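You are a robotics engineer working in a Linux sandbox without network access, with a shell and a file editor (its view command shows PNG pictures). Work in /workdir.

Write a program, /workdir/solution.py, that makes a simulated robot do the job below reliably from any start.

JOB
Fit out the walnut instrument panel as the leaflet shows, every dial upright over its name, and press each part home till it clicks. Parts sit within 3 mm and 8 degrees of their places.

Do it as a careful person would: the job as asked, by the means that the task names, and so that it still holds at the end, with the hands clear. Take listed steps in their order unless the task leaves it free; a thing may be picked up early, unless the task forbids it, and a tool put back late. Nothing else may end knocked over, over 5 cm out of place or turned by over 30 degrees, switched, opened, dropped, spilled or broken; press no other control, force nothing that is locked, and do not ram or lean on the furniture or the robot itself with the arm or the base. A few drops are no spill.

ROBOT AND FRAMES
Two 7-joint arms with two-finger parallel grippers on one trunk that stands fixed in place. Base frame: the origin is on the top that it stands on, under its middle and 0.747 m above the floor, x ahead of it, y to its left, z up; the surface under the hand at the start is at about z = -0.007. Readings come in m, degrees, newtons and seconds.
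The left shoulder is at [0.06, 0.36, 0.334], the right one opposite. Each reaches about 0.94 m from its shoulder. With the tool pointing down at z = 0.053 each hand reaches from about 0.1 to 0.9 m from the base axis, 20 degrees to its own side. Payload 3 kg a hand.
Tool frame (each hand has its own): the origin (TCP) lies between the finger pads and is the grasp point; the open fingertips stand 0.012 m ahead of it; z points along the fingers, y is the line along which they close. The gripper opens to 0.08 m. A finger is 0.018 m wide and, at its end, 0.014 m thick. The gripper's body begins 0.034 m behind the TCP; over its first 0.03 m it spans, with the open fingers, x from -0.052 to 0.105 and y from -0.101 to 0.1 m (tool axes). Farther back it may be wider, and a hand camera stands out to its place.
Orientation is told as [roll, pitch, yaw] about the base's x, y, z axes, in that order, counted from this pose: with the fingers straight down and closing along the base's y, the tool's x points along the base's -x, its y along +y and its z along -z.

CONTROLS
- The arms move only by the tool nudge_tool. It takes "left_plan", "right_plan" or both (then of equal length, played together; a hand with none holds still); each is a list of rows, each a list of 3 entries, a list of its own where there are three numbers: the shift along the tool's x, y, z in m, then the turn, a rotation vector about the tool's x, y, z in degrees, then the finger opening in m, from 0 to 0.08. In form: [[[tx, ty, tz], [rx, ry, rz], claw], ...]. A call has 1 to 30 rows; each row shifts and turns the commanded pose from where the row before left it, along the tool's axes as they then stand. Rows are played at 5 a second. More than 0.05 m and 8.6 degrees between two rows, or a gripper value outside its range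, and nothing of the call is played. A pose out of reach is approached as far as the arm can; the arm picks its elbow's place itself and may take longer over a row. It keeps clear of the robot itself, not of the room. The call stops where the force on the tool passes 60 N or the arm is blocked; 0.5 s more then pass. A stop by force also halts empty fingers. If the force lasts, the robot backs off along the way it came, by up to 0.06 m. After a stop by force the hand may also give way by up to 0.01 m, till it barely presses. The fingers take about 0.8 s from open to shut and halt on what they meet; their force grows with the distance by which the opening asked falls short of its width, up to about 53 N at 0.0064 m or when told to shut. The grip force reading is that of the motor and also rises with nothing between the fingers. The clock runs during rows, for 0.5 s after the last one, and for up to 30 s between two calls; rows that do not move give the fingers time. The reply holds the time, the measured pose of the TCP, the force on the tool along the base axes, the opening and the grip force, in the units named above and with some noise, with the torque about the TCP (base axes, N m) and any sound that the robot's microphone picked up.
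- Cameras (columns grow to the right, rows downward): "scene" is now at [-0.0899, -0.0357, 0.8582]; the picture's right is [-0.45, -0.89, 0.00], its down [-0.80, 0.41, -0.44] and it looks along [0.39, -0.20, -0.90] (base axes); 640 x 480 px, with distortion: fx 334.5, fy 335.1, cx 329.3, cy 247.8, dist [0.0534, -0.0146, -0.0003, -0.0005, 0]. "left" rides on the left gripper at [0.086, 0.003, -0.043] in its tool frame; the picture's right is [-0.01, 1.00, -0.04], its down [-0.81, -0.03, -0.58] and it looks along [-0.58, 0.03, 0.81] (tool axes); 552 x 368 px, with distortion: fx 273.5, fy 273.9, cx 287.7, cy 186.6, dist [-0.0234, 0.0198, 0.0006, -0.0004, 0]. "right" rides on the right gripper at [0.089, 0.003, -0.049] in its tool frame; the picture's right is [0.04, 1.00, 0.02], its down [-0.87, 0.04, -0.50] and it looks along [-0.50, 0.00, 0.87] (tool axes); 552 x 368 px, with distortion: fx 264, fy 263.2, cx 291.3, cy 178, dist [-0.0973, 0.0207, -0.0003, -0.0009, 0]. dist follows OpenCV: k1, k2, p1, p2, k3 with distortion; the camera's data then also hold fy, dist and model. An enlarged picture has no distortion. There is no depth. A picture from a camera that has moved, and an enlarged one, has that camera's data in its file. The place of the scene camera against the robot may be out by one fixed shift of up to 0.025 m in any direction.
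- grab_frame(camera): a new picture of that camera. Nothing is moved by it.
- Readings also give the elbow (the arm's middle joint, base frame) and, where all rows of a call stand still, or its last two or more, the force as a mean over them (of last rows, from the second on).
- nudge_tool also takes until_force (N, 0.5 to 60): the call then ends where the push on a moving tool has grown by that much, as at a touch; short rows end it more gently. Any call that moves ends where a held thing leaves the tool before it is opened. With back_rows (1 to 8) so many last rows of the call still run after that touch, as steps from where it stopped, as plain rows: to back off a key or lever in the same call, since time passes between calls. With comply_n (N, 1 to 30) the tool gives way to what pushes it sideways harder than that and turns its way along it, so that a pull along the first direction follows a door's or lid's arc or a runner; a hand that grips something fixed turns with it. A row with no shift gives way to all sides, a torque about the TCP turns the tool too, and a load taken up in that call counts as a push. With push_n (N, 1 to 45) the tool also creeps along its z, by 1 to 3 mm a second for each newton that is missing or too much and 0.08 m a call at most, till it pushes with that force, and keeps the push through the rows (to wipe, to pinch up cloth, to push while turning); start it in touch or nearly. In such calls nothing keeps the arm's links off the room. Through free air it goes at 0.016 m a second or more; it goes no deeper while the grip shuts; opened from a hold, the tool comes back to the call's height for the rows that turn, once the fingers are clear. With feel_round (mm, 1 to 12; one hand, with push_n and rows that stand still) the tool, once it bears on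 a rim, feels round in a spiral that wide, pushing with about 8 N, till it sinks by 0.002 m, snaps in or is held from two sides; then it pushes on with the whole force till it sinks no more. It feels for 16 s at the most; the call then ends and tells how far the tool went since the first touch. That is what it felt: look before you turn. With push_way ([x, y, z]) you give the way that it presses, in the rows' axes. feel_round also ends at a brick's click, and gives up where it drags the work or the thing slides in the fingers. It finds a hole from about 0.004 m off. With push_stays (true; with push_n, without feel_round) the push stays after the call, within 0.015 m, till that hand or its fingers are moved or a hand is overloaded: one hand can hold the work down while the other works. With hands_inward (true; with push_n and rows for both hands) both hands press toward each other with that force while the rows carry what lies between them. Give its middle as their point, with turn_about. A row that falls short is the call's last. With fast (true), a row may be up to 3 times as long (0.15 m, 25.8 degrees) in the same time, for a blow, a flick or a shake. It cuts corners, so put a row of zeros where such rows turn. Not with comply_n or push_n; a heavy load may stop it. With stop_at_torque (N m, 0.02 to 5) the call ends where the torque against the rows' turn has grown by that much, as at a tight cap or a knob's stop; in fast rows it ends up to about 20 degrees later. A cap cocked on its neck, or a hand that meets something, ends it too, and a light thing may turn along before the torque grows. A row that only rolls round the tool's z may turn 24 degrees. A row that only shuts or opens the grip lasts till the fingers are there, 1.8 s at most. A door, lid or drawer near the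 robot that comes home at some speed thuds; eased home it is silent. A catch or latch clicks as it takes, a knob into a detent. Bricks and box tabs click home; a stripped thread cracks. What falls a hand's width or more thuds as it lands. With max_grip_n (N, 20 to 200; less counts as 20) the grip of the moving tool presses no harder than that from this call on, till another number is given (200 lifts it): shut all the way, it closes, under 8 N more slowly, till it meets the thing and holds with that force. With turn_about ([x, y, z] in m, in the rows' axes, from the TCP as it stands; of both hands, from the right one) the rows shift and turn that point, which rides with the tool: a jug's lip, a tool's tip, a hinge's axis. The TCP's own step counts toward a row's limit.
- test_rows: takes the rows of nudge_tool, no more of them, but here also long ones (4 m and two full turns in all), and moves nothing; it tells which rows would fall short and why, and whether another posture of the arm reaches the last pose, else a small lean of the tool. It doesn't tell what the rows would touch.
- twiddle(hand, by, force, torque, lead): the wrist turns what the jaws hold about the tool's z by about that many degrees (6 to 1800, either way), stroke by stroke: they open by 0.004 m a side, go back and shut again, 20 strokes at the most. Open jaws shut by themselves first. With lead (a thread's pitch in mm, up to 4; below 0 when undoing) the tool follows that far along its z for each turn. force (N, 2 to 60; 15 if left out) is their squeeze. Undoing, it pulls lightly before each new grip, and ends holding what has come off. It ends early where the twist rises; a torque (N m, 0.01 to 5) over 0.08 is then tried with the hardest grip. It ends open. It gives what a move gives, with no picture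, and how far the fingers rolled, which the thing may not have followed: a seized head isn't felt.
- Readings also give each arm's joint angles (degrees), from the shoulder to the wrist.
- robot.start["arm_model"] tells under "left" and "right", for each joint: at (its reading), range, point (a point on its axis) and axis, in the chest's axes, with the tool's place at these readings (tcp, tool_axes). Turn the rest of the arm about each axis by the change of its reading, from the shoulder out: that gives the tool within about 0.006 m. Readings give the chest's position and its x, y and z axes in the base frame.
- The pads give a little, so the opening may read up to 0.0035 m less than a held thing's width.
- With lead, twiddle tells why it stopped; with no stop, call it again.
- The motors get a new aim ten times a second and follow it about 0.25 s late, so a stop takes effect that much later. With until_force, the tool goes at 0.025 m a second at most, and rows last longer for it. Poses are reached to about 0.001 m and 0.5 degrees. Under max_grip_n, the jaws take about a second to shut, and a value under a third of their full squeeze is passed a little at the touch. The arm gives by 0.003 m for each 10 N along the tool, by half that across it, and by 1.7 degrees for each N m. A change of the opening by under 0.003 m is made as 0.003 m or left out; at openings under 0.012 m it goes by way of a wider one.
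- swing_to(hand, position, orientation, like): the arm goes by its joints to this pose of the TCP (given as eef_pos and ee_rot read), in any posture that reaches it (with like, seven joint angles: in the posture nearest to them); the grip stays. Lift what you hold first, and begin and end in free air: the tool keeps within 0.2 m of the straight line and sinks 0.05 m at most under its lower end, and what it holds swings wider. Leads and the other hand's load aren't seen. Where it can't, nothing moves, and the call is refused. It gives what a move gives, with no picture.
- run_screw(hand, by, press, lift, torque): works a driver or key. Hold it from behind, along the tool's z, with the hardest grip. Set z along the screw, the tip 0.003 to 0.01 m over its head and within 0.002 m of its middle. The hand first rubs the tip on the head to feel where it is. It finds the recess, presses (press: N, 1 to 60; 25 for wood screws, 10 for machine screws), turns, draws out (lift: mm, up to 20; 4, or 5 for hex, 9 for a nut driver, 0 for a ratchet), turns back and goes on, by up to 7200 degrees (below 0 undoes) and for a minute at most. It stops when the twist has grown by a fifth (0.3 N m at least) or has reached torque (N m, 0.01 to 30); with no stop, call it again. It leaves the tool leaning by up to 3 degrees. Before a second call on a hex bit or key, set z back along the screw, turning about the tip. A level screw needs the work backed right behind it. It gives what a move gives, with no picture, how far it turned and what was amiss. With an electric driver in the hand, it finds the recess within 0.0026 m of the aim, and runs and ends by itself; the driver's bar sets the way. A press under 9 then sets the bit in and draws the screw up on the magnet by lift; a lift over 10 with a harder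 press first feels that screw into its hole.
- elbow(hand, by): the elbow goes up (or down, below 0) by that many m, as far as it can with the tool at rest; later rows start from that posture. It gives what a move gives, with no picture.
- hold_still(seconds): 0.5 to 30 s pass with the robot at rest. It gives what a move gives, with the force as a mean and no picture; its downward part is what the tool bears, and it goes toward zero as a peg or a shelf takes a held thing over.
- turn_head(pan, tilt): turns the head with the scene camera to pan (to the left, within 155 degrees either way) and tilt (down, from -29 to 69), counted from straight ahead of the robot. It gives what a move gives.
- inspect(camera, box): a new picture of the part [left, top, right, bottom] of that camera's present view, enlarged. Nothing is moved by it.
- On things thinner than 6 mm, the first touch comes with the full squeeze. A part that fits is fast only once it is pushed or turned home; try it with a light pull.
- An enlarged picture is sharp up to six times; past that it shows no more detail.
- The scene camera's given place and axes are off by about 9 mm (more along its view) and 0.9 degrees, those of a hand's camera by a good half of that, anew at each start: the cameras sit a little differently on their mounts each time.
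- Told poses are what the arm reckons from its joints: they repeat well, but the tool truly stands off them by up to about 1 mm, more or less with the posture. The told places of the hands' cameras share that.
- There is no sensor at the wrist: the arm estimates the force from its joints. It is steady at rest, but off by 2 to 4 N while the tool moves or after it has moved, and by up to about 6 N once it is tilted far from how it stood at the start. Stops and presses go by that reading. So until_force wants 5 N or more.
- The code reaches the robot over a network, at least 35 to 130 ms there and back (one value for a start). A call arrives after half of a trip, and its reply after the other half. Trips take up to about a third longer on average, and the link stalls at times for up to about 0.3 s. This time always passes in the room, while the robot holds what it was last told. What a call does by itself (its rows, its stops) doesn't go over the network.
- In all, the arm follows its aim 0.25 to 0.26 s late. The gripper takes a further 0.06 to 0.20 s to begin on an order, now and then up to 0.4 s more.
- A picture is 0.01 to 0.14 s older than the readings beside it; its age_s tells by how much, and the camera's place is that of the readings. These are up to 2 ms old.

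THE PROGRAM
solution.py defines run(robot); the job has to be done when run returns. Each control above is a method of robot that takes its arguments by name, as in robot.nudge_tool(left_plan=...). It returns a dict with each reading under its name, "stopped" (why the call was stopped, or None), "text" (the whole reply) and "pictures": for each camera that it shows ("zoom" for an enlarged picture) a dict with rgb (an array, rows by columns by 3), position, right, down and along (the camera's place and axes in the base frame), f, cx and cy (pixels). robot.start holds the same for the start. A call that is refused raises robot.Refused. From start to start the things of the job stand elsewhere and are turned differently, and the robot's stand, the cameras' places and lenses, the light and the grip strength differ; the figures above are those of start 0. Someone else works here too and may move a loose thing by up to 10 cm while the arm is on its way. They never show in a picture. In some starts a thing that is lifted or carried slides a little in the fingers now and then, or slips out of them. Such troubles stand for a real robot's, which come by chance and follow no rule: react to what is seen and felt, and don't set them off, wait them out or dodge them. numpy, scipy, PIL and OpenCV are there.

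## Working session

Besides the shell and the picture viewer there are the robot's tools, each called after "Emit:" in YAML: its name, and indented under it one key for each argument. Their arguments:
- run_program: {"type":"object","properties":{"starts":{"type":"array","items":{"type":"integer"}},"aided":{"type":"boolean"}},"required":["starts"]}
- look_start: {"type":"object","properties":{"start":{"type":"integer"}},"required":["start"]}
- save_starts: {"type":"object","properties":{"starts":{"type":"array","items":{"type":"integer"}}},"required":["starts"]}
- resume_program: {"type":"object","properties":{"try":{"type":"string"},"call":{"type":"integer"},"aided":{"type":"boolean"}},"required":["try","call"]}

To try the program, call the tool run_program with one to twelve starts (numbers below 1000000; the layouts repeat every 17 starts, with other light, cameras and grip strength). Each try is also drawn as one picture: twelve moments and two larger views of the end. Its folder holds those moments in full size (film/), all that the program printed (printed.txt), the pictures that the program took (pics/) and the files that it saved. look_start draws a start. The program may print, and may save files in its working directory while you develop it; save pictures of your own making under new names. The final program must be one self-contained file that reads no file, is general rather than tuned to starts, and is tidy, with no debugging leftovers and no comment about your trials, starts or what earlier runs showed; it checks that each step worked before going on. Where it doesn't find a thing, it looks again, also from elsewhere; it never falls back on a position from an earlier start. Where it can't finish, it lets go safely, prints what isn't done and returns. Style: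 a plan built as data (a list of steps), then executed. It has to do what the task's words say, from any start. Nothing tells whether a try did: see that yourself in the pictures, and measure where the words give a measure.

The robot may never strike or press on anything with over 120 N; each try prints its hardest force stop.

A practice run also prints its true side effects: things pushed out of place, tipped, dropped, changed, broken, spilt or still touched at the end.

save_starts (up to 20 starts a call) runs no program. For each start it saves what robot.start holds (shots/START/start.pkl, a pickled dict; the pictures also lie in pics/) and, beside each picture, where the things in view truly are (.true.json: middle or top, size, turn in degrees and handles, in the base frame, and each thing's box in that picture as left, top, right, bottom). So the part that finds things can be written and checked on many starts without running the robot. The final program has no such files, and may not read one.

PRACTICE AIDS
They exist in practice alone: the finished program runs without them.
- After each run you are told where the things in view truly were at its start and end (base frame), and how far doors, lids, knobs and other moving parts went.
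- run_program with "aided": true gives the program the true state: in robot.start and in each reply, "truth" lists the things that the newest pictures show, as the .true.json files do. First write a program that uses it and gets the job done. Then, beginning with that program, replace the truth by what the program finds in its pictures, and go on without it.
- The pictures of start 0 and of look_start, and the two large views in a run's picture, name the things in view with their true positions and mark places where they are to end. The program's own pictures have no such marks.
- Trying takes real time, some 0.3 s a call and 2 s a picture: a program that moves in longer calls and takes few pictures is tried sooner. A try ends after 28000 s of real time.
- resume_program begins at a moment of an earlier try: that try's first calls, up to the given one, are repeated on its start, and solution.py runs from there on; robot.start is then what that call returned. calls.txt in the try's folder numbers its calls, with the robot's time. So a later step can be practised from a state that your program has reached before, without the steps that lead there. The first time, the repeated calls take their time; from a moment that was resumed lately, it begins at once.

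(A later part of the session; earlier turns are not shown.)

```bash
cd /workdir && cat dev/src/32_fit.py dev/src/33_search.py
```

```text
# ---------------------------------------------------------------- measuring a part

def polygon(piece, pixels):
    """Which of a piece's points make up its outline in a picture, in order."""
    return np.arange(len(pixels)) if piece.flat else cv2.convexHull(pixels.astype(np.float32), returnPoints=False).ravel()


def fill(image, pixels, value):
    cv2.fillPoly(image, [np.round(16 * np.clip(pixels, -2000, 2000)).astype(np.int32)], value, shift=4)


def far_to_near(pieces, level):
    """The pieces in the order in which they cover each other, for an eye at this level of the part."""
    above = [piece for piece in pieces if piece.points[:, 2].min() > level]
    return above[::-1] + [piece for piece in pieces if piece not in above]


def projected(pieces, pose, scale, view):
    """Each piece with the corners of its outline, from the farthest to the nearest."""
    for piece in far_to_near(pieces, moved(view.position, inverted(pose))[2] / (scale * MM)):
        points = moved(piece.points * scale * MM, pose)
        yield piece, points[polygon(piece, view.project(points))]


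def visible_outline(pieces, pose, scale, view):
    """Rows of a point and a direction along the edges of a part that the view shows."""
    covered = np.zeros(view.size[::-1], np.uint8)
    rows = []
    for _, points in list(projected(pieces, pose, scale, view))[::-1]:
        sides = np.roll(points, -1, 0) - points
        marks = np.r_[0, np.cumsum(np.linalg.norm(sides, axis=1))]
        along = np.arange(0.4 * MM, marks[-1], 1.2 * MM)
        side = np.searchsorted(marks, along) - 1
        samples = points[side] + unit(sides[side]) * (along - marks[side])[:, None]
        rows.append(np.hstack([samples, unit(sides[side])])[look_up(covered, view.project(samples)) == 0])
        fill(covered, view.project(points), 255)
    outline = np.vstack(rows)
    return outline[view.shows(outline[:, :3])]


class Fitting:
    """Lays the outline of a part on the edges in some views.

    A change of pose has six numbers: millimetres along the frame's axes, then degrees about them.
    """

    def __init__(self, pieces, scale, views, frame):
        self.pieces, self.scale, self.frame = pieces, scale, frame
        self.edges = [Edges(view, 1.2) for view in views]

    def changed(self, pose, change):
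        return pose[0] + self.frame @ change[:3] * MM, turn_about(self.frame @ np.radians(change[3:])) @ pose[1]

    def outlines(self, pose):
        outlines = [(edges, visible_outline(self.pieces, pose, self.scale, edges.view)) for edges in self.edges]
        return [(edges, outline) for edges, outline in outlines if len(outline) > 20]

    def support(self, pose, changes):
        """How well the outline lies on edges after each of these changes."""
        shifts = changes[:, None, :3] @ self.frame.T * MM
        turns = turn_about(np.radians(changes[:, 3:]) @ self.frame.T).transpose(0, 2, 1)
        total = np.zeros(len(changes))
        for edges, outline in self.outlines(pose):
            outline = outline[::len(outline) // 250 + 1]
            trials = np.concatenate([pose[0] + shifts + (outline[:, :3] - pose[0]) @ turns, outline[:, 3:] @ turns], -1)
            total += edges.support(*edges.drawn(trials))
        return total / len(self.edges)

    def misses(self, pose, reach):
        """Per point of the outline: how many pixels off its edge lies, a weight, and how a change moves it."""
        rows = [np.zeros((1, 8))]
        for edges, outline in self.outlines(pose):
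            pixels, normals = edges.drawn(outline)
            local = moved(outline[:, :3], inverted(pose))
            slopes = [((edges.view.project(moved(local, self.changed(pose, change))) - pixels) * normals).sum(1) / 0.01
                      for change in 0.01 * np.eye(6)]
            rows.append(np.column_stack([*edges.nearest(pixels, normals, reach), *slopes]))
        rows = np.vstack(rows)
        return rows[:, 0], rows[:, 1], rows[:, 2:]


def measure(pieces, guess, scale, views, reach, frame=np.eye(3)):
    """The pose in which the pieces fit the views best, up to a change of `reach` from the guess, and the share found."""
    fitting, reach = Fitting(pieces, scale, views, frame), np.array(reach, float)
    state = np.zeros(6)
    stride = max(1.5 * min(view.pixel_size(guess[0]) for view in views) / MM, 0.3, reach[:3].min() / 8)
    for steps in (np.array([stride] * 3 + [0] * 3), np.array([0] * 3 + [max(1, reach[3:].min() / 5)] * 3)):
        spans = [np.arange(-(span // step), span // step + 1) * step if step and span >= 2 else [0.0]
                 for span, step in zip(reach, steps)]
        changes = np.array(list(itertools.product(*spans)))
        doubt = 0.02 * (((state + changes) / (reach + 1e-3)) ** 2).sum(1)
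        state = state + changes[np.argmax(fitting.support(fitting.changed(guess, state), changes) - doubt)]
    prior = 1 / (reach / 6 + 1e-4) ** 2
    for pixel_reach in (6, 4, 3, 3):
        offsets, weights, slopes = fitting.misses(fitting.changed(guess, state), pixel_reach)
        change = np.zeros(6)
        for _ in range(4):
            trust = weights / (1 + ((offsets - slopes @ change) / (pixel_reach / 4)) ** 2)
            change = np.linalg.solve((slopes.T * trust) @ slopes + np.diag(prior), (slopes.T * trust) @ offsets - prior * state)
        state = state + change
    return fitting.changed(guess, state), float(np.mean((weights > 0.15) & (np.abs(offsets - slopes @ change) < 1.5)))




# ---------------------------------------------------------------- finding the parts

CELL = 1.25     # nominal millimetres in a cell of a map of the bench
CHANNELS = {"shade": slice(0, 1), "cast": slice(1, 4), "edge": slice(4, 6), "colour": slice(6, 9)}


def hue(colours):
    red, green, blue = np.moveaxis(np.array(colours, float), -1, 0)
    return np.degrees(np.arctan2(np.sqrt(3) * (green - blue), 2 * red - green - blue))


def traits(colours):
    """Per cell, whatever the light: the fine shading, the colour's cast and the direction of an edge."""
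    light = cv2.GaussianBlur(np.log(colours + 25), (0, 0), 0.6)
    grey = light.mean(-1)
    down, across = np.gradient(light, axis=(0, 1))
    a, b, mixed = (down * down).sum(-1), (across * across).sum(-1), (down * across).sum(-1)
    edge = np.dstack([a - b, 2 * mixed]) / (a + b + 0.06 ** 2)[..., None]
    return np.dstack([grey - cv2.GaussianBlur(grey, (0, 0), 2.5), light - grey[..., None], edge, colours]).astype(np.float32)


def painted(kind, yaw):
    """A part as seen from straight above, with four pixels to a cell."""
    half = int(np.hypot(*kind.points[:, :2].T).max() / CELL) + 3
    image = np.full((8 * half + 4, 8 * half + 4, 3), kind.ground, np.uint8)
    for piece in kind.pieces:
        pixels = ((piece.points @ turn_z(yaw).T)[:, 1::-1] / CELL + half) * 4 + 1.5
        fill(image, pixels[polygon(piece, pixels)], piece.colour)
    return image


def dial_turned(kind, pose, scale, view):
    """The pose of a dial turned so that its printing agrees with the view, and how well it agrees."""
    def detail(colours):
        light = ndimage.gaussian_filter1d(np.log(colours + 25.0), 1.5, axis=1, mode="wrap")
        return unit((light - ndimage.gaussian_filter1d(light, 60, axis=1, mode="wrap")).reshape(-1)).reshape(light.shape)

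    rings = np.array([arc(radius, DIAL_FACE, 0, 359.5, 720) for radius in np.arange(7, 22.6, 0.5)])
    image = painted(kind, 0)
    printed = detail(look_up(cv2.GaussianBlur(image, (0, 0), 0.8), rings[..., 1::-1] * 4 / CELL + (len(image) - 1) / 2))
    seen = detail(view.colours(moved(rings * scale * MM, pose)))
    agreement = np.fft.irfft((np.fft.rfft(seen, axis=1) * np.fft.rfft(printed, axis=1).conj()).sum((0, 2)))
    return spun(pose, agreement.argmax() / 2), float(agreement.max())


def portrait(kind, yaw):
    small = cv2.resize(painted(kind, yaw), None, fx=0.25, fy=0.25, interpolation=cv2.INTER_AREA).astype(np.float32)
    return traits(cv2.GaussianBlur(small, (0, 0), 0.5))


def bench_map(views, grid):
    """The traits on a level grid, mostly from the views that look straight down on each cell."""
    total, weights = 0.0, 1e-12
    for view in views:
        weight = ndimage.binary_erosion(view.shows(grid), iterations=2) * unit(view.position - grid)[..., 2] ** 30
        total, weights = total + traits(view.colours(grid, 0.6)) * weight[..., None], weights + weight[..., None]
    return (total / weights).astype(np.float32)


def likeness(bench, pattern, cues):
    """How well a portrait matches the map round each cell, up to about 1."""
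    def match(channels, method):
        return cv2.matchTemplate(bench[..., channels].copy(), pattern[..., channels].copy(), method)

    scores = [match(CHANNELS[cue], cv2.TM_CCOEFF_NORMED) for cue in cues]
    scores.append(np.tanh(1.2 * match(CHANNELS["edge"], cv2.TM_CCORR) / np.sum(pattern[..., CHANNELS["edge"]] ** 2)))
    return np.pad(np.prod(np.maximum(scores, 0), 0) ** (1 / len(scores)), len(pattern) // 2)


def sightings(kind, bench, grid, count=14):
    """The places where a part of this kind may stand, as (score, middle of its top, turn on the grid)."""
    yaws = np.arange(0, max(kind.symmetry, 1), 12.0)
    scores = np.array([likeness(bench, portrait(kind, yaw), kind.cues) for yaw in yaws])
    best = scores.max(0)
    peaks = np.argwhere((best == ndimage.maximum_filter(best, 15)) & (best > 0.3))
    found = []
    for peak in sorted(map(tuple, peaks), key=lambda peak: -best[peak])[:count]:
        score, yaw = best[peak], yaws[scores[:, peak[0], peak[1]].argmax()]
        if kind.tint:
            row, column = np.round(peak + turn_z(yaw)[:2, 1] * kind.tint[1] / CELL).astype(int)
            colour = bench[row - 2:row + 3, column - 2:column + 3, CHANNELS["colour"]].mean((0, 1))
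            score *= np.exp(-(wrap(hue(colour) - hue(kind.tint[0])) / 60) ** 2)
        found.append((float(score), grid[peak], yaw))
    return sorted(found, key=lambda sighting: -sighting[0])


@dataclass(eq=False)
class Part:
    kind: Kind
    pose: tuple     # the middle of its top, and its axes

    def body(self, scale):
        return moved(self.kind.points * scale * MM, self.pose)


def located(part, scale, view, reach):
    """The true pose of a part that stands within `reach` millimetres of its supposed place, and how sure that is."""
    kind = part.kind
    pose, share = measure(kind.head, part.pose, scale, [view], (reach, reach, 0, 0, 0, 10 * (kind.symmetry == 180)))
    if kind.symmetry == 360:
        pose, agreement = dial_turned(kind, pose, scale, view)
        share = min(share, agreement)
    return pose, share


def best_view(views, point):
    """The view that looks most steeply down on a point."""
    ring = point + arc(0.03, 0, count=8)
    return max(views, key=lambda view: view.shows(ring).mean() + unit(view.position - point)[2])


def find_parts(kinds, views, panel, u_range, v_range, known):
    """Parts that stand in a region and are not yet known, one for each entry of `kinds` as far as they are seen."""
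    plane = level_grid(u_range, v_range, 0, CELL)
    seen = []
    for height in {kind.stands for kind in kinds}:
        grid = panel.at(plane[..., 0], plane[..., 1], height - 2 - PANEL_HEIGHT)
        bench = bench_map(views, grid)
        for kind in {kind for kind in kinds if kind.stands == height}:
            seen += [(score, Part(kind, (top + 2 * panel.scale * MM * UP, turn_z(panel.yaw + yaw))))
                     for score, top, yaw in sightings(kind, bench, grid) if not panel.covers(top, 10)
                     and all(apart(top, part.pose[0]) > part.kind.radius * MM for part in known)]
    sites, scores, choices = [], np.zeros((len(kinds), len(seen))), {}
    for score, part in sorted(seen, key=lambda sighting: -sighting[0]):
        site = next((index for index, first in enumerate(sites)
                     if apart(first.pose[0], part.pose[0]) < max(first.kind.radius, part.kind.radius, 15) * MM), len(sites))
        sites += [part] * (site == len(sites))
        for row, kind in enumerate(kinds):
            if kind is part.kind and score > max(scores[row, site], 0.4):
                scores[row, site], choices[row, site] = score, part
    parts = [choices[pair] for pair in zip(*linear_sum_assignment(-scores)) if pair in choices]
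    for part in parts:
        part.pose, _ = located(part, panel.scale, best_view(views, part.pose[0]), 2.5)
    return parts


def find_blocks(parts, views, panel):
    """The wooden blocks in which these parts stand, by their outlines."""
    blocks = {}
    for kind, holes in BLOCK_HOLES.items():
        tops = [np.r_[part.pose[0][:2], panel.table + kind.stands * panel.scale * MM]
                for part in parts if part.kind in BLOCK_HOLDS[kind]]
        if tops:
            view, outline = best_view(views, np.mean(tops, 0)), rectangle(*np.ptp(kind.points, axis=0)[:2])
            poses = [(top - axes @ hole * panel.scale * MM, axes)
                     for axes in map(turn_z, np.arange(0, 360, 1.5)) for top in tops for hole in holes]
            edges = Edges(view, 1.5)
            support = edges.support(*edges.drawn(np.array([placed(outline, *pose, panel.scale) for pose in poses])))
            if support.max() > 0.4:
                blocks[kind] = Part(kind, poses[support.argmax()])
    return blocks
```

```bash
cd /workdir && cat dev/src/35_stereo.py dev/src/40_room.py dev/src/50_plan.py
```

```text
# ---------------------------------------------------------------- what stands on the bench

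def contrast(view):
    """The picture's fine detail, whatever the exposure."""
    light = np.log(view.smooth(0.8) + 25)
    return light - cv2.GaussianBlur(light, (0, 0), 2.5)


def pixel_grid(view):
    return np.stack(np.meshgrid(*map(np.arange, view.size)), -1).astype(float)


def edge_points(view, others, table):
    """Points in the room for the edges of a view: each at the height where the other views agree."""
    rays = view.rays(pixel_grid(view))
    detail = contrast(view)
    energy = np.sqrt(cv2.blur((detail ** 2).mean(-1), (3, 3)))
    usable = ndimage.binary_erosion(view.past_fingers(rays), iterations=6) & (rays[..., 2] < -0.5)
    usable &= energy > max(0.012, 2.5 * np.median(energy))
    rows, columns = (3 * index for index in np.nonzero(usable[::3, ::3]))
    down, across = (step.ravel() for step in np.mgrid[-4:5:2, -4:5:2])
    window = rows[:, None] + down, columns[:, None] + across
    patch = unit(detail[window].reshape(len(rows), -1))
    fan = rays[rows[:, None] + [0, 1, 0], columns[:, None] + [0, 0, 1]]
    fan = fan / -fan[..., 2:]
    above = view.position[2] - table
    drops = 1 / np.linspace(1 / (above + 0.02), 1 / (above - 0.33), 90)
    scores = np.full((len(others), len(drops), len(rows)), np.nan, np.float32)
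    for score, other in zip(scores, others):
        image = contrast(other)
        shown = ndimage.binary_erosion(other.past_fingers(other.rays(pixel_grid(other))), iterations=5).astype(np.float32)
        for index, drop in enumerate(drops):
            pixels = other.project(view.position + fan * drop).astype(np.float32)
            inside = look_up(shown, pixels[:, 0]) > 0.5
            middle, below, beside = np.moveaxis(pixels[inside, :, None], 1, 0)
            seen = look_up(image, middle + down[:, None] * (below - middle) + across[:, None] * (beside - middle))
            score[index, inside] = np.einsum("ij,ij->i", unit(seen.reshape(len(seen), 75)), patch[inside])
    ranked = -np.sort(-np.nan_to_num(scores, nan=0.45), axis=0)
    merit = ranked[:3].mean(0)
    best = merit.argmax(0)
    rival = np.where(np.abs(np.arange(len(drops))[:, None] - best) > 4, merit, -1).max(0)
    sure = (merit.max(0) > 0.7) & (1 - merit.max(0) < 0.7 * (1 - rival))
    return (view.position + fan[:, 0] * drops[best, None])[sure]


def standing_points(views, table):
    """Points on whatever rises above the table, each found from at least two views."""
    clouds = []
    for view in views:
        others = sorted(views, key=lambda other: np.linalg.norm(other.position - view.position))
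        others = [other for other in others if np.linalg.norm(other.position - view.position) > 0.03][:4]
        points = edge_points(view, others, table)
        clouds.append(points[points[:, 2] > table + 0.012])
    points = np.vstack(clouds)
    counts = [cKDTree(cloud).query_ball_point(points, 0.012, return_length=True) for cloud in clouds]
    return points[(np.array(counts) >= 3).sum(0) >= 2]


# ---------------------------------------------------------------- free room
# A body is an array of points; it stands for their outline from above, filled up to the highest of them.

WALL = 0.425        # metres behind the middle of the panel
TALLEST = 0.3       # nothing on the bench is taller


def shoulder_bodies(limbs):
    outline = np.array([[0.078, 0.035, 0.1], [0.05, 0.075, 0.1], [0, 0.1, 0.1], [-0.16, 0.1, 0.1]])
    return [limb.shoulder + np.vstack([outline, outline * [1, -1, 1]]) for limb in limbs]


def panel_bodies(panel):
    """The panel, its stand and the wall behind them."""
    bodies = [corners(*PANEL_SIZE, 0), corners(466, 146, 0), corners(486, 198, 10 - PANEL_HEIGHT),
              corners(3000, 600, 1000, 300 + WALL / panel.scale / MM)]
    bodies += [corners(22, 24, 9, 39.5) + [u, 0, 0] for u in (-222.5, 222.5)]
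    bodies += [arc(3, KNOB.mouth) + [*seat, 0] for seat in KNOB_SEATS]
    return [panel.at(*body.T) for body in bodies]


def leaflet_plane(points, panel):
    """The pose of the sheet that leans behind the panel (x along its foot, y up its face), and the points on it."""
    u, v, w = panel.local(points).T
    behind = points[(np.abs(u) < 300) & (v > 100) & (v < 380) & (w > -10)]
    if len(behind) < 100:
        raise Trouble("the leaflet cannot be made out")
    trials = np.random.default_rng(0).choice(behind, (300, 3))
    normals = unit(np.cross(trials[:, 1] - trials[:, 0], trials[:, 2] - trials[:, 0]))
    close = np.abs(behind @ normals.T - (trials[:, 0] * normals).sum(1)) < 0.004
    sheet = behind[close[:, np.argmax(close.sum(0) * (np.abs(normals @ turn_z(panel.yaw)[:, 1]) > 0.5))]]
    middle = sheet.mean(0)
    normal = np.linalg.svd(sheet - middle, full_matrices=False)[2][2]
    normal = normal * np.sign(normal[2])
    along = unit(np.cross(UP, normal))
    slope = np.cross(normal, along)
    return (middle - slope * (middle[2] - panel.table) / slope[2], np.column_stack([along, slope, normal])), sheet


def leaflet_bodies(points, views, panel):
    """The leaflet as a flight of steps; its sides lie where the white of the paper ends."""
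    pose, sheet = leaflet_plane(points, panel)
    sides = []
    for rough, inward in zip(np.percentile(moved(sheet, inverted(pose))[:, 0], [1, 99]), (1, -1)):
        strip = level_grid((rough - 0.03, rough + 0.03), (0.03, 0.17), 0, MM)
        grid = moved(strip, pose)
        steps = sum(np.gradient(np.log(view.colours(grid).mean(-1) + 25), axis=0) * view.shows(grid) for view in views)
        sides.append(strip[np.argmax(inward * steps.sum(1)), 0, 0] - inward * 2 * MM)
    length = np.ptp(sides) / np.sqrt(2) + 0.01
    back = moved(np.array([[x, length, -0.01] for x in sides]), pose) * [1, 1, 0]
    return [np.vstack([moved(np.array([[x, y, 2 * MM] for x in sides]), pose), back]) for y in np.arange(0, length, 0.004)]


def clutter_bodies(points, known):
    """Posts for those of the points that belong to none of the known bodies."""
    posts = np.unique(points[points[:, 2] < TALLEST].round(2), axis=0).tolist()
    for body in known:
        hull = cv2.convexHull(body[:, :2].astype(np.float32))
        posts = [post for post in posts if cv2.pointPolygonTest(hull, post[:2], True) < -0.03]
    return [post + arc(0.018, 0.02, count=8) for post in posts]


class Room:
    """How high things stand over each spot of the bench, once for each of a series of margins round them."""

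    CORNER, SPACING, SHAPE = np.array([-0.3, -1.3]), 0.002, (750, 1300)
    WIDENINGS = (3, 3, 5, 5, 9)                     # these add up to margins of 2, 4, 8, 12 and 20 mm
    CROWDING = (np.inf, 3.0, 1.5, 0.6, 0.25)        # what it costs to come within each of them

    def __init__(self, floor, bodies):
        heights = np.full(self.SHAPE, floor, np.float32)
        for body in sorted(bodies, key=lambda body: body[:, 2].max()):
            hull = cv2.convexHull(((body[:, :2] - self.CORNER) / self.SPACING).astype(np.float32))
            fill(heights, hull[:, 0, ::-1], float(body[:, 2].max()))
        self.bare = heights <= floor + MM
        self.layers = []
        for size in self.WIDENINGS:
            heights = cv2.dilate(heights, cv2.getStructuringElement(cv2.MORPH_ELLIPSE, (size, size)))
            self.layers.append(heights.ravel())

    def cells(self, points):
        return np.ravel_multi_index(np.round((points[:, :2] - self.CORNER) / self.SPACING).astype(int).T, self.SHAPE, mode="clip")

    def gaps(self, points):
        """How far each point is from the nearest thing, as seen from above."""
        return cv2.distanceTransform(self.bare.astype(np.uint8), cv2.DIST_L2, 5).ravel()[self.cells(points)] * self.SPACING

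    def depths(self, points):
        """For each margin: how far the points would have to rise to be clear."""
        cells = self.cells(points)
        return np.array([(layer[cells] - points[:, 2]).max() for layer in self.layers])

    def crowding(self, points):
        return float(np.max(self.CROWDING, where=self.depths(points) > 0, initial=0))

    def lift(self, points):
        """How far the points should rise to pass by, with room to spare where that is cheap."""
        depths = self.depths(points) + 0.018
        return max(depths[1], min(depths[-1], depths[1] + 0.15), 0)


def level_route(limb, start, goal):
    """Poses from start to goal that keep off the arm's own shoulder and turn the way the wrist allows."""
    ends = np.array([limb.flange(pose) - limb.shoulder for pose in (start, goal)])[:, :2]
    angles = np.array([tool_angles(pose[1]) for pose in (start, goal)])
    easy = -45 * np.sign(limb.shoulder[1])
    angles[:, 0] = easy + wrap(angles[:, 0] - bearing(ends) - easy)
    count = int(max(np.linalg.norm(ends[1] - ends[0]) / 0.015, np.ptp(angles, axis=0).max() / 6)) + 2
    radii = np.minimum(np.linalg.norm(ends, axis=1), 0.36)
    poses = []
    for share in np.linspace(0, 1, count):
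        blend = np.array([1 - share, share])
        spot = blend @ ends
        spot = unit(spot) * max(np.linalg.norm(spot), blend @ radii)
        yaw, pitch, roll = blend @ angles
        axes = tool_axes(yaw + bearing(spot), pitch, roll)
        position = np.r_[limb.shoulder[:2] + spot + limb.length * axes[:2, 2], blend @ [start[0][2], goal[0][2]]]
        poses.append((position, axes))
    return poses


def arched(poses, lifts):
    """The poses raised into one arch that gives each at least its lift."""
    heights = np.array([pose[0][2] for pose in poses])
    needed = ndimage.maximum_filter1d(np.where(np.array(lifts) > 0, heights + lifts, 0), 5)
    needed = np.maximum(needed, heights)
    arch = np.minimum(np.maximum.accumulate(needed), np.maximum.accumulate(needed[::-1])[::-1])
    return [raised(pose, lift) for pose, lift in zip(poses, arch - heights)]


# ---------------------------------------------------------------- choosing poses

def shell(low, high, spacing):
    """Points on the faces of a box."""
    grid = np.stack(np.meshgrid(*(np.linspace(a, b, int((b - a) / spacing) + 2) for a, b in zip(low, high))), -1)
    return grid[((grid == low) | (grid == high)).any(-1)]


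class Hand:
    """A gripper at one opening, with what it holds: the room it takes up and the poses that suit it."""

    def __init__(self, arms, name, opening, load=()):
        self.limb = arms.limb[name]
        y, eye = opening / 2 / MM, arms.eye[name] / MM
        half = np.vstack([shell((-9, y, -8), (9, y + 15, 12), 4),
                          shell((-10.5, y + 8, -17), (10.5, y + 21, -8), 6),
                          shell((-10.5, y + 10, -35), (10.5, y + 27, -17), 6),
                          shell((-23, 0, -115), (23, 103, -31), 9),
                          shell((-53, 0, -86), (0, 18, -44), 9),
                          shell((0, 0, -100), (eye[0] + 28, 21, eye[2] + 11), 9),
                          shell((-34, 0, -150), (34, 90, -108), 15),
                          *(arc(47, z, 0, 180, 10) for z in range(-280, -100, 25))]) * MM
        self.points = np.vstack([half, half * [1, -1, 1], *load])

    def bulk(self, pose, posture):
        """Points on the gripper and under the forearm."""
        points = moved(self.points, pose)
        if posture is None:
            return points
        elbow, wrist, _ = posture
        ring = np.vstack([arc(0.06, -0.03, count=16) * [1, 1.9, 1], arc(0.035, -0.065, count=8) * [1, 2.4, 1]])
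        ring = ring @ turn_z(bearing(elbow - wrist)).T
        forearm = np.vstack([wrist + share * (elbow - wrist) + ring for share in (0, 0.15, 0.3, 0.5)])
        return np.vstack([points, forearm[apart(forearm, self.limb.shoulder) > 0.22]])

    def strain(self, room, pose):
        """What speaks against a pose: 0 for an easy one with room all round, infinite for an impossible one."""
        radius = apart(self.limb.flange(pose), self.limb.shoulder)
        posture = self.limb.posture(pose) if 0.285 < radius < 0.78 else None
        if posture is None:
            return np.inf
        slack = self.limb.slack(posture[2])
        if slack[6] < 12 or slack[3:].min() < 5:
            return np.inf
        worries = [(0.34 - radius) / 0.012, (radius - 0.7) / 0.03, (40 - slack[6]) / 10]
        return np.maximum(worries, 0).sum() + room.crowding(self.bulk(pose, posture))

    def route(self, room, start, goal):
        """The legs of a way that rises, passes over everything and comes straight down on the goal."""
        def arch(*stops):
            poses = [pose for pair in zip(stops, stops[1:]) for pose in level_route(self.limb, *pair)]
            return arched(poses, [room.lift(self.bulk(pose, self.limb.posture(pose))) for pose in poses])

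        def crown(poses):
            return max(pose[0][2] for pose in poses)

        poses = arch(start, goal)
        if crown(poses) > max(crown([start, goal]) + 0.05, 0.25):
            detour = arch(start, *(self.limb.drawn_in(pose, 0.45) for pose in (start, goal)), goal)
            poses = detour if crown(detour) < crown(poses) - 0.03 else poses
        return [poses[0], poses, goal]


LEANS = (0, 8, 16, 23, 30, 35, 40, 45, -8, -15, -22)
TO_TAKE, TO_LET_GO = 0.011, 0.006       # how much wider than a part the fingers open


@dataclass
class Transfer:
    """One way to take a part and set it down elsewhere."""
    cost: float
    hand: str
    part: Part
    goal: tuple     # the part's pose as it is let go
    grip: tuple     # the tool's pose in the part's own frame
    spin: float     # how far the grip is turned about the part when it is taken
    width: float
    opening: float


def lowest_edge(axes):
    """From the TCP to the middle of the fingertips' lowest edge, or of their ends where those lie level."""
    return axes @ [-0.009 * np.sign(axes[2, 0]) * (abs(axes[2, 0]) > 0.05), 0, 0.012]


def grip_at(depth, turn, lean, roll=0.0):
    axes = tool_axes(turn, lean, roll)
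    return (-depth - lowest_edge(axes)[2]) * UP, axes


def seat_pose(kind, seat, panel, short=0.0):
    """The pose of a part in its seat, `short` nominal millimetres from home."""
    return panel.at(*seat, kind.seated + short), turn_z(panel.yaw)


class Planner:
    """Weighs the ways to move one part, in a room that does not hold it."""

    def __init__(self, arms, room, panel, kind):
        self.arms, self.room, self.panel, self.kind = arms, room, panel, kind
        self.scale = panel.scale * MM

    def width(self, turn):
        return np.ptp(self.kind.points @ turn_z(turn)[:, 1]) * self.scale

    def transfers(self, part, goals, styles, leans=LEANS):
        """For each hand and grip, the easiest way to one of the goals, which are (cost, pose).

        A style is (cost, nominal depth, roll, skew); the closing fingers turn a part square that they meet askew.
        """
        spins = np.arange(0, 360, self.kind.symmetry or 15)
        turns = np.arange(0, max(self.kind.symmetry, 1), 90 if self.kind.symmetry == 180 else 15)
        least, best = min([cost for cost, _ in goals], default=np.inf), 1e9
        for (extra, depth, roll, skew), name, turn in itertools.product(sorted(styles), HANDS, turns):
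            width = self.width(turn)
            opening = min(self.width(turn + skew) + TO_TAKE, OPEN)
            taking, leaving = Hand(self.arms, name, opening), Hand(self.arms, name, width + TO_LET_GO)
            for lean in leans:
                awkward = extra + abs(lean) / 14
                if least + awkward > best + 1.5:
                    continue
                grip = grip_at(depth * self.scale, turn, lean, roll)
                picks = self.feasible(taking, grip, [(0, part.pose)], spins + skew)
                sets = self.feasible(leaving, grip, goals, spins) if picks else []
                now = tool_angles(self.arms.aim[name][1])[0]
                ways = [(first + second + (abs(wrap(here - now)) + abs(wrap(there - here))) / 250, spin, goal)
                        for (first, here, spin, _), (second, there, _, goal) in itertools.product(picks, sets)]
                if ways:
                    cost, spin, goal = min(ways, key=lambda way: way[0])
                    best = min(best, cost + awkward)
                    yield Transfer(cost + awkward, name, part, goal, grip, spin, width, opening)

    def feasible(self, hand, grip, places, spins):
        """The cost, the tool's yaw, the spin and the part's pose for each place and spin that the hand can reach."""
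        found = []
        for (extra, pose), spin in itertools.product(places, spins):
            tool = composed(spun(pose, spin), grip)
            cost = extra + hand.strain(self.room, tool)
            if np.isfinite(cost):
                found.append((cost, bearing(-tool[1][:, 0]), spin, spun(pose, spin)))
        return found

    def to_seat(self, part, seat):
        """A part is let go before the fingers meet the panel, or earlier still where its neighbours leave no room."""
        kind, ways = self.kind, []
        for rank, depth in enumerate(kind.holds):
            short = max(depth + 1.2 - kind.seated, 0)
            goals = [(more / 3, seat_pose(kind, seat, self.panel, short + more)) for more in (0, 6) if short + more < kind.stem - 7]
            ways += self.transfers(part, goals, [(2 * rank, depth, 0, 0)])
        return sorted(ways, key=lambda way: way.cost)

    def free_spots(self, count):
        """Places on the table, well clear of everything and handy for both arms."""
        spots = level_grid((0.25, 0.56), (-0.7, 0.7), self.panel.table + self.kind.length * self.scale, 0.02).reshape(-1, 3)
        spots = spots[np.abs(self.panel.local(spots)[:, 0]) < 470]
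        reach = np.array([np.abs(apart(spots, limb.shoulder) - 0.47) for limb in self.arms.limb.values()])
        gaps = self.room.gaps(spots)
        merit = np.where(gaps > self.kind.radius * self.scale + 0.025, np.minimum(gaps, 0.1) - 0.2 * reach.min(0), -np.inf)
        for _ in range(count):
            if np.isfinite(merit.max()):
                yield spots[merit.argmax()]
                merit[apart(spots, spots[merit.argmax()]) < 0.15] = -np.inf

    def by_way_of_table(self, part, seat):
        """Ways to set the part down where it can be taken afresh; their costs include the way on to the seat."""
        kind, goals = self.kind, []
        for spot, yaw in itertools.product(self.free_spots(5), np.arange(0, max(kind.symmetry, 1), kind.symmetry / 4 or 1)):
            stop = Part(kind, (spot, turn_z(self.panel.yaw + yaw)))
            goals += [(way.cost, stop.pose) for way in self.to_seat(stop, seat)[:1]]
        skews = (0, -12, 12, -24, 24) if kind.symmetry == 180 else (0,)
        holds = [(rank, depth, 0) for rank, depth in enumerate(kind.holds)]
        holds += [(1.5 + abs(roll) / 6, kind.holds[-1] - 4, roll) for roll in (0, -9, 9)]
        styles = [(abs(skew) / 24 + extra, depth, roll, skew) for skew in skews for extra, depth, roll in holds]
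        return sorted(self.transfers(part, goals, styles, LEANS + (52, 60)), key=lambda way: way.cost)
```

```bash
cd /workdir && cat dev/src/60_place.py dev/src/70_job.py dev/src/90_run.py
```

```text
# ---------------------------------------------------------------- the workplace

SCAN = [(360, -70, 42), (260, -70, 42), (260, -10, 34), (360, -10, 34),      # u and v of the camera, the hand's pitch
        (360, 70, 18), (260, 70, 18), (260, 150, 10), (360, 150, 10)]
LAID_OUT = {"left": [FUEL, OIL, CLOCK, WATER, VOLTS, FERRULE, PULL], "right": [*JEWELS, *ROCKERS, KNOB, KNOB]}


class Workplace:
    """Knows what stands where, finds it out with the hands' cameras and moves the hands clear of it."""

    def __init__(self, arms):
        self.arms = arms
        self.panel = None
        self.fixtures = shoulder_bodies(arms.limb.values())
        self.loose, self.blocks, self.fitted = [], {}, {}
        self.room = Room(TALLEST + 0.03, self.fixtures)
        self.working = None

    def bodies(self, but=None):
        parts = (*self.loose, *self.blocks.values(), *self.fitted.values())
        return self.fixtures + [part.body(self.panel.scale) for part in parts if part is not but]

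    def room_without(self, part=None):
        return Room(self.panel.table, self.bodies(part))

    def make_way_for(self, name):
        if self.working not in (None, name):
            self.park(self.working)

    def travel(self, name, goal, load=(), settle=2):
        arms = self.arms
        self.make_way_for(name)
        self.working = name
        hand = Hand(arms, name, max(arms.opening[name], arms.width(name)), load)
        if not arms.move(name, *hand.route(self.room, arms.aim[name], goal), step=0.025 if load else 0.045, settle=settle):
            if arms.reading["stopped"] or np.linalg.norm(arms.pose(name)[0] - goal[0]) > 3 * MM:
                raise Trouble(f"the {name} hand did not get through: {arms.reading['stopped'] or 'out of reach'}")
        arms.raise_elbow(name)

    def park(self, name, settle=0):
        self.travel(name, (np.array([0.31, 0.43 * SIDE[name], 0.7]), tool_axes(0, 18)), settle=settle)
        self.working = None

    def face(self, name, target, distance, yaw, pitch):
        """Brings a camera to bear on the target, as near to this yaw and pitch as is easy; tells whether it could."""
        arms = self.arms
        hand, options = Hand(arms, name, OPEN), []
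        for turn, tilt in itertools.product(range(-180, 180, 15), (-10, 0, 10, 20)):
            wanted = arms.sighting(name, target, distance, tool_axes(yaw + turn, pitch + tilt))
            pose = hand.limb.drawn_in(wanted, 0.66)
            shortfall = np.linalg.norm(pose[0] - wanted[0])
            options.append((abs(turn) / 30 + abs(tilt) / 10 + shortfall / 0.05 + 2 * hand.strain(self.room, pose), pose))
        cost, pose = min(options, key=lambda option: option[0])
        if np.isinf(cost):
            return False
        arms.opening[name] = OPEN
        try:
            self.travel(name, pose)
        except Trouble:
            return False
        return True

    def overlook(self):
        """Finds the panel roughly, from the places where the hands wait."""
        spots = []
        for name in sorted(HANDS, key=lambda name: SIDE[name] * self.arms.pose(name)[0][1]):
            self.park(name, settle=2)
            spots.append(spot_panel(self.arms.picture(name)))
        _, self.panel = max(spots, key=lambda spot: spot[0])

    def scan_side(self, name):
        """Plain and enlarged pictures of the bench on this hand's side of the panel."""
        panel, side = self.panel, -SIDE[name]
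        for u, v, pitch in SCAN:
            if self.face(name, panel.at(side * u, v) * [1, 1, 0] + 0.54 * UP, 0, panel.yaw + 90, pitch):
                region = corners(350, 300, -40, 1.5 * v + 10) + [side * 325, 0, 0]
                yield self.arms.picture(name), self.arms.enlarged(name, panel.at(*region.T))

    def sight_panel(self, name, stations):
        """Pictures of the panel's holes from stations given as (turn from the arm's direction, pitch, distance)."""
        panel, shoulder = self.panel, self.arms.limb[name].shoulder
        u = min((-100, 0, 100), key=lambda u: abs(apart(panel.at(u, 0), shoulder) - 0.45))
        target = panel.at(u, -15)
        for turn, pitch, distance in stations:
            if self.face(name, target, distance, bearing(target - shoulder) - SIDE[name] * turn, pitch):
                yield self.arms.enlarged(name, panel.at(*(corners(120 + 310 * distance, 400 * distance + 30, 0, -15) + [u, 0, 0]).T))
                if distance < 0.3:
                    yield self.arms.picture(name)

    def calibrate(self, views, doubts):
        for doubt in doubts:
            self.panel, counts = adjust(self.panel, self.arms.mount, views, doubt)
        return min(counts.values())

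    def survey(self):
        """Measures the panel and the cameras' mounts, and finds the parts and whatever else stands about."""
        self.overlook()
        wide, near, holes = [], [], []
        for name in HANDS:
            for plain, enlarged in self.scan_side(name):
                wide.append(plain)
                near.append(enlarged)
            holes += self.sight_panel(name, [(-60, 22, 0.44), (-10, 10, 0.42), (50, 22, 0.44)])
        self.calibrate(holes, (0.02, 0.012))
        self.calibrate(holes + near + wide, (0.006, 0.002))
        points = standing_points(wide, self.panel.table)
        self.furnish(points, wide)
        local = self.panel.local(points)
        for name in HANDS[::-1]:
            holes += self.sight_panel(name, [(70, 8, 0.17), (0, 35, 0.19), (-60, 8, 0.17)])
        if self.calibrate(holes + near + wide, (0.004, 0.0015)) < 25:
            raise Trouble("too few of the panel's holes were seen")
        for name, kinds in LAID_OUT.items():
            self.take_stock(kinds, [view for view in near if view.hand == name],
                            sorted((-130 * SIDE[name], -540 * SIDE[name])), (-250, 420))
        self.furnish(self.panel.at(*local.T), wide)

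    def furnish(self, points, views):
        panel = self.panel
        self.fixtures = shoulder_bodies(self.arms.limb.values()) + panel_bodies(panel) + leaflet_bodies(points, views, panel)
        self.fixtures += clutter_bodies(points, self.bodies())
        self.room = self.room_without()

    def take_stock(self, kinds, views, u_range, v_range):
        if views:
            parts = find_parts(kinds, views, self.panel, u_range, v_range, self.loose)
            self.loose += parts
            self.blocks.update(find_blocks(parts, views, self.panel))

    def missing(self):
        kinds = [kind for kinds in LAID_OUT.values() for kind in kinds]
        for part in (*self.loose, *self.fitted.values()):
            kinds.remove(part.kind)
        return kinds

    def look_round(self, spot):
        """Finds afresh the parts that stood round a spot, and any missing ones that stand there now."""
        arms, panel = self.arms, self.panel
        name = min(HANDS, key=lambda name: abs(apart(spot, arms.limb[name].shoulder) - 0.35))
        u, v, _ = panel.local(spot)
        views = [arms.enlarged(name, panel.at(*(corners(300, 300, -40) + [u + du, v + dv, 0]).T))
                 for du, dv, _ in corners(110, 110, 0)
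                 if self.face(name, panel.at(u + du, v + dv) * [1, 1, 0] + 0.54 * UP, 0, panel.yaw + 90, 22)]
        self.loose = [part for part in self.loose if apart(part.pose[0], spot) > 0.12]
        self.take_stock(self.missing(), views, (u - 220, u + 220), (v - 220, v + 220))
        self.room = self.room_without()


# ---------------------------------------------------------------- handling the parts

FIRM = 52.0                                 # the hardest press, in newtons
GIVE = np.array([0.2, 0.2, 0.28]) * MM      # how far the arm yields to each newton


def round_about(points, margin):
    """The corners of a box round the points."""
    return np.array(list(itertools.product(*zip(points.min(0) - margin, points.max(0) + margin))))


class Handling:
    """Carries out one transfer of a part."""

    def __init__(self, place, way):
        self.place, self.arms, self.panel, self.way = place, place.arms, place.panel, way
        self.name, self.part, self.kind = way.hand, way.part, way.part.kind
        self.scale = place.panel.scale * MM
        self.grip = way.grip
        self.clicked = False

    @property
    def tool(self):
        return self.arms.pose(self.name)

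    @property
    def held_pose(self):
        return composed(self.tool, inverted(self.grip))

    def at_pick(self):
        return composed(spun(self.part.pose, self.way.spin), self.way.grip)

    def over_pick(self):
        position, axes = self.at_pick()
        tips = max(self.part.pose[0][2] + 0.025, self.panel.table + 0.07)
        return raised((position, axes), tips - (position + lowest_edge(axes))[2])

    def over_goal(self, height):
        return composed(raised(self.way.goal, height), self.grip)

    def load(self):
        return [moved(self.kind.points * self.scale, inverted(self.grip))]

    def in_reach(self):
        self.place.make_way_for(self.name)
        hand, room = Hand(self.arms, self.name, self.way.opening), self.place.room
        poses = []
        for start, goal in ((self.arms.aim[self.name], self.at_pick()), (self.at_pick(), self.over_goal(0))):
            first, arch, last = hand.route(room, start, goal)
            poses += [*(arch[index] for index in np.linspace(0, len(arch) - 1, 9).astype(int)), last]
        return self.arms.reaches(self.name, poses)

    def take(self):
        arms, name, part = self.arms, self.name, self.part
        arms.opening[name] = self.way.opening
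        self.place.travel(name, self.over_pick())
        head = moved(np.vstack([piece.points for piece in self.kind.head]) * self.scale, part.pose)
        pose, share = located(part, self.panel.scale, arms.enlarged(name, round_about(head, 0.006)), 4)
        if share < 0.3:
            raise Trouble(f"the {self.kind.name} is not where it was")
        part.pose = pose
        if arms.feel(name, self.at_pick()) > 2.5 * MM:
            raise Trouble(f"the fingers met something on their way to the {self.kind.name}")
        arms.grip(name, 0.0)
        if not self.holds():
            raise Trouble(f"the fingers did not close on the {self.kind.name}")
        planned = inverted(self.way.grip)
        x, _, z = moved(pose[0], inverted(self.tool))
        self.grip = inverted((np.array([x, planned[0][1], z]), planned[1]))

    def check_hold(self):
        """Looks at how the part sits in the fingers, and goes by that from here on."""
        kind, expected = self.kind, self.held_pose
        view = self.arms.enlarged(self.name, round_about(moved(kind.points * self.scale, expected), 0.005))
        frame = turn_z(bearing(self.tool[1][:, 1]) - 90)
        pose, share = measure(kind.pieces, expected, self.panel.scale, [view], (3, 1.5, 8, 0.5, 8, 0), frame)
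        if share > 0.4:
            self.grip = composed(inverted(pose), self.tool)

    def insert(self, seat):
        """Lowers the part into its seat; where it lands on the rim, it is tried again a little to each side."""
        arms, name, kind = self.arms, self.name, self.kind
        depth = self.panel.at(*seat, kind.mouth + kind.length)[2] - self.way.goal[0][2]
        self.place.travel(name, self.over_goal(depth + 0.018), self.load())
        self.check_hold()
        position, axes = self.over_goal(0)
        for aside in (np.zeros(3), *arc(1.5 * MM, 0, 0, 300, 6), *arc(2.7 * MM, 0, 30, 330, 6)):
            arms.move(name, raised((position + aside, axes), depth + 0.004), step=0.01)
            arms.feel(name, raised((position + aside, axes), depth + 0.001), (position + aside, axes))
            self.clicked |= arms.heard("snap")
            for force in (14, 20):
                if self.tool[0][2] - position[2] > depth - 0.006:
                    arms.feel(name, (np.r_[self.tool[0][:2], position[2]], axes), force=force)
                    self.clicked |= arms.heard("snap")
            if self.tool[0][2] - position[2] < depth - 0.005:
                return
            arms.move(name, raised(self.tool, 0.003), step=0.01)
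        raise Trouble(f"the {kind.name} does not go into its seat")

    def set_down(self, pose):
        clear = 0.015 + 0.03 * (self.kind.stands != self.kind.length)
        self.place.travel(self.name, composed(raised(pose, clear), self.grip), self.load(), settle=0)
        self.arms.feel(self.name, composed(raised(pose, -0.001), self.grip))
        self.part.pose = pose

    def put_back(self):
        self.arms.move(self.name, raised(self.arms.aim[self.name], 0.03), step=0.01)
        self.set_down(spun(self.part.pose, self.way.spin))

    def holds(self):
        return abs(self.arms.width(self.name) + 1.4 * MM - self.way.width) < 2.5 * MM

    def back_off(self):
        self.arms.grip(self.name, self.way.opening)
        self.arms.move(self.name, raised(self.arms.aim[self.name], 0.04), step=0.015)

    def let_go(self):
        """Opens the fingers and lifts them clear of the part's top."""
        arms, name = self.arms, self.name
        depth = (self.held_pose[0] - self.tool[0] - lowest_edge(self.tool[1]))[2]
        arms.grip(name, self.way.width + TO_LET_GO)
        arms.move(name, raised(arms.aim[name], depth + 0.006), step=0.015)

    def press(self, seat):
        """Presses straight down on the part's top with the fingertips, harder by steps, till it clicks."""
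        arms, name, kind = self.arms, self.name, self.kind
        axes = composed(self.way.goal, self.way.grip)[1]
        home = self.panel.at(*seat, kind.seated) - lowest_edge(axes), axes
        arms.grip(name, 38 * self.scale if kind.symmetry == 360 else 0.0)
        arms.move(name, raised(home, self.tool[0][2] - home[0][2]), step=0.01)
        idle = arms.force(name)
        arms.feel(name, raised(home, -0.004))
        self.clicked |= arms.heard("snap")
        pushed = np.zeros(3)
        for _ in range(8):
            if self.clicked or arms.heard("60 N"):
                break
            force = arms.force(name) - idle
            more = np.r_[force[:2], -min(FIRM - force[2], 15)] * GIVE
            pushed += more
            arms.move(name, (arms.aim[name][0] + more, arms.aim[name][1]), step=0.004)
            self.clicked |= arms.heard("snap")
        proud = self.tool[0][2] - home[0][2]
        arms.move(name, (arms.aim[name][0] - pushed + 0.014 * UP, arms.aim[name][1]), step=0.015)
        if not self.clicked or proud > 2.5 * MM:
            raise Trouble(f"the {kind.name} has not clicked home")


class Fitter:
    """The steps of the job."""

    def __init__(self, robot):
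        self.arms = Arms(robot)
        self.place = Workplace(self.arms)

    def survey(self):
        self.place.survey()

    def choose(self, kind, seat, may_stop, limit):
        """The easiest transfer that the arm can really make, and whether it ends in the seat."""
        place = self.place
        planners = {part: Planner(self.arms, place.room_without(part), place.panel, kind)
                    for part in place.loose if part.kind is kind}
        ways = [(way.cost, way, True) for part, planner in planners.items() for way in planner.to_seat(part, seat)]
        if may_stop and kind.stands == kind.length and min([way[0] for way in ways], default=np.inf) > 5:
            ways += [(way.cost + 2, way, False) for part, planner in planners.items() for way in planner.by_way_of_table(part, seat)]
        for cost, way, direct in sorted(ways, key=lambda way: way[0] + 0.5 * (way[1].hand != place.working))[:25]:
            handling = Handling(place, way)
            if cost < limit and handling.in_reach():
                return handling, direct
        raise Trouble(f"no hand can bring the {kind.name} to its seat")

    def fit(self, kind, seat, limit):
        place, stops = self.place, 0
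        for attempt in range(4):
            handling, direct = self.choose(kind, seat, stops < 2, limit if attempt == 0 else np.inf)
            try:
                handling.take()
            except Trouble:
                handling.back_off()
                place.look_round(handling.part.pose[0])
                continue
            place.room = place.room_without(handling.part)
            try:
                if direct:
                    handling.insert(seat)
                    place.loose.remove(handling.part)
                    place.fitted[kind, seat] = Part(kind, seat_pose(kind, seat, place.panel))
                else:
                    handling.set_down(handling.way.goal)
                    stops += 1
            except Trouble:
                direct = False
                if handling.holds():
                    handling.put_back()
            handling.let_go()
            place.room = place.room_without()
            if direct:
                try:
                    return handling.press(seat)
                except Trouble as trouble:
                    return print(trouble)
        raise Trouble(f"the {kind.name} could not be brought into its seat")

    def withdraw(self):
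        self.place.make_way_for(None)


# ---------------------------------------------------------------- the plan

LEAFLET = [([FUEL, OIL, CLOCK, WATER, VOLTS], DIAL_SEATS), (JEWELS, JEWEL_SEATS), (ROCKERS, ROCKER_SEATS),
           ([FERRULE], [CHOKE_SEAT]), ([PULL], [CHOKE_SEAT]), ([KNOB, KNOB], KNOB_SEATS)]


def run(robot):
    fitter = Fitter(robot)
    fitter.survey()
    for kinds, seats in LEAFLET:
        left = list(zip(kinds, seats))
        for limit in (6, np.inf):
            for kind, seat in list(left):
                try:
                    fitter.fit(kind, seat, limit)
                    left.remove((kind, seat))
                except Trouble as trouble:
                    if limit > 6: print(f"Not done: {kind.name} {seat}: {trouble}.")
    fitter.withdraw()
```

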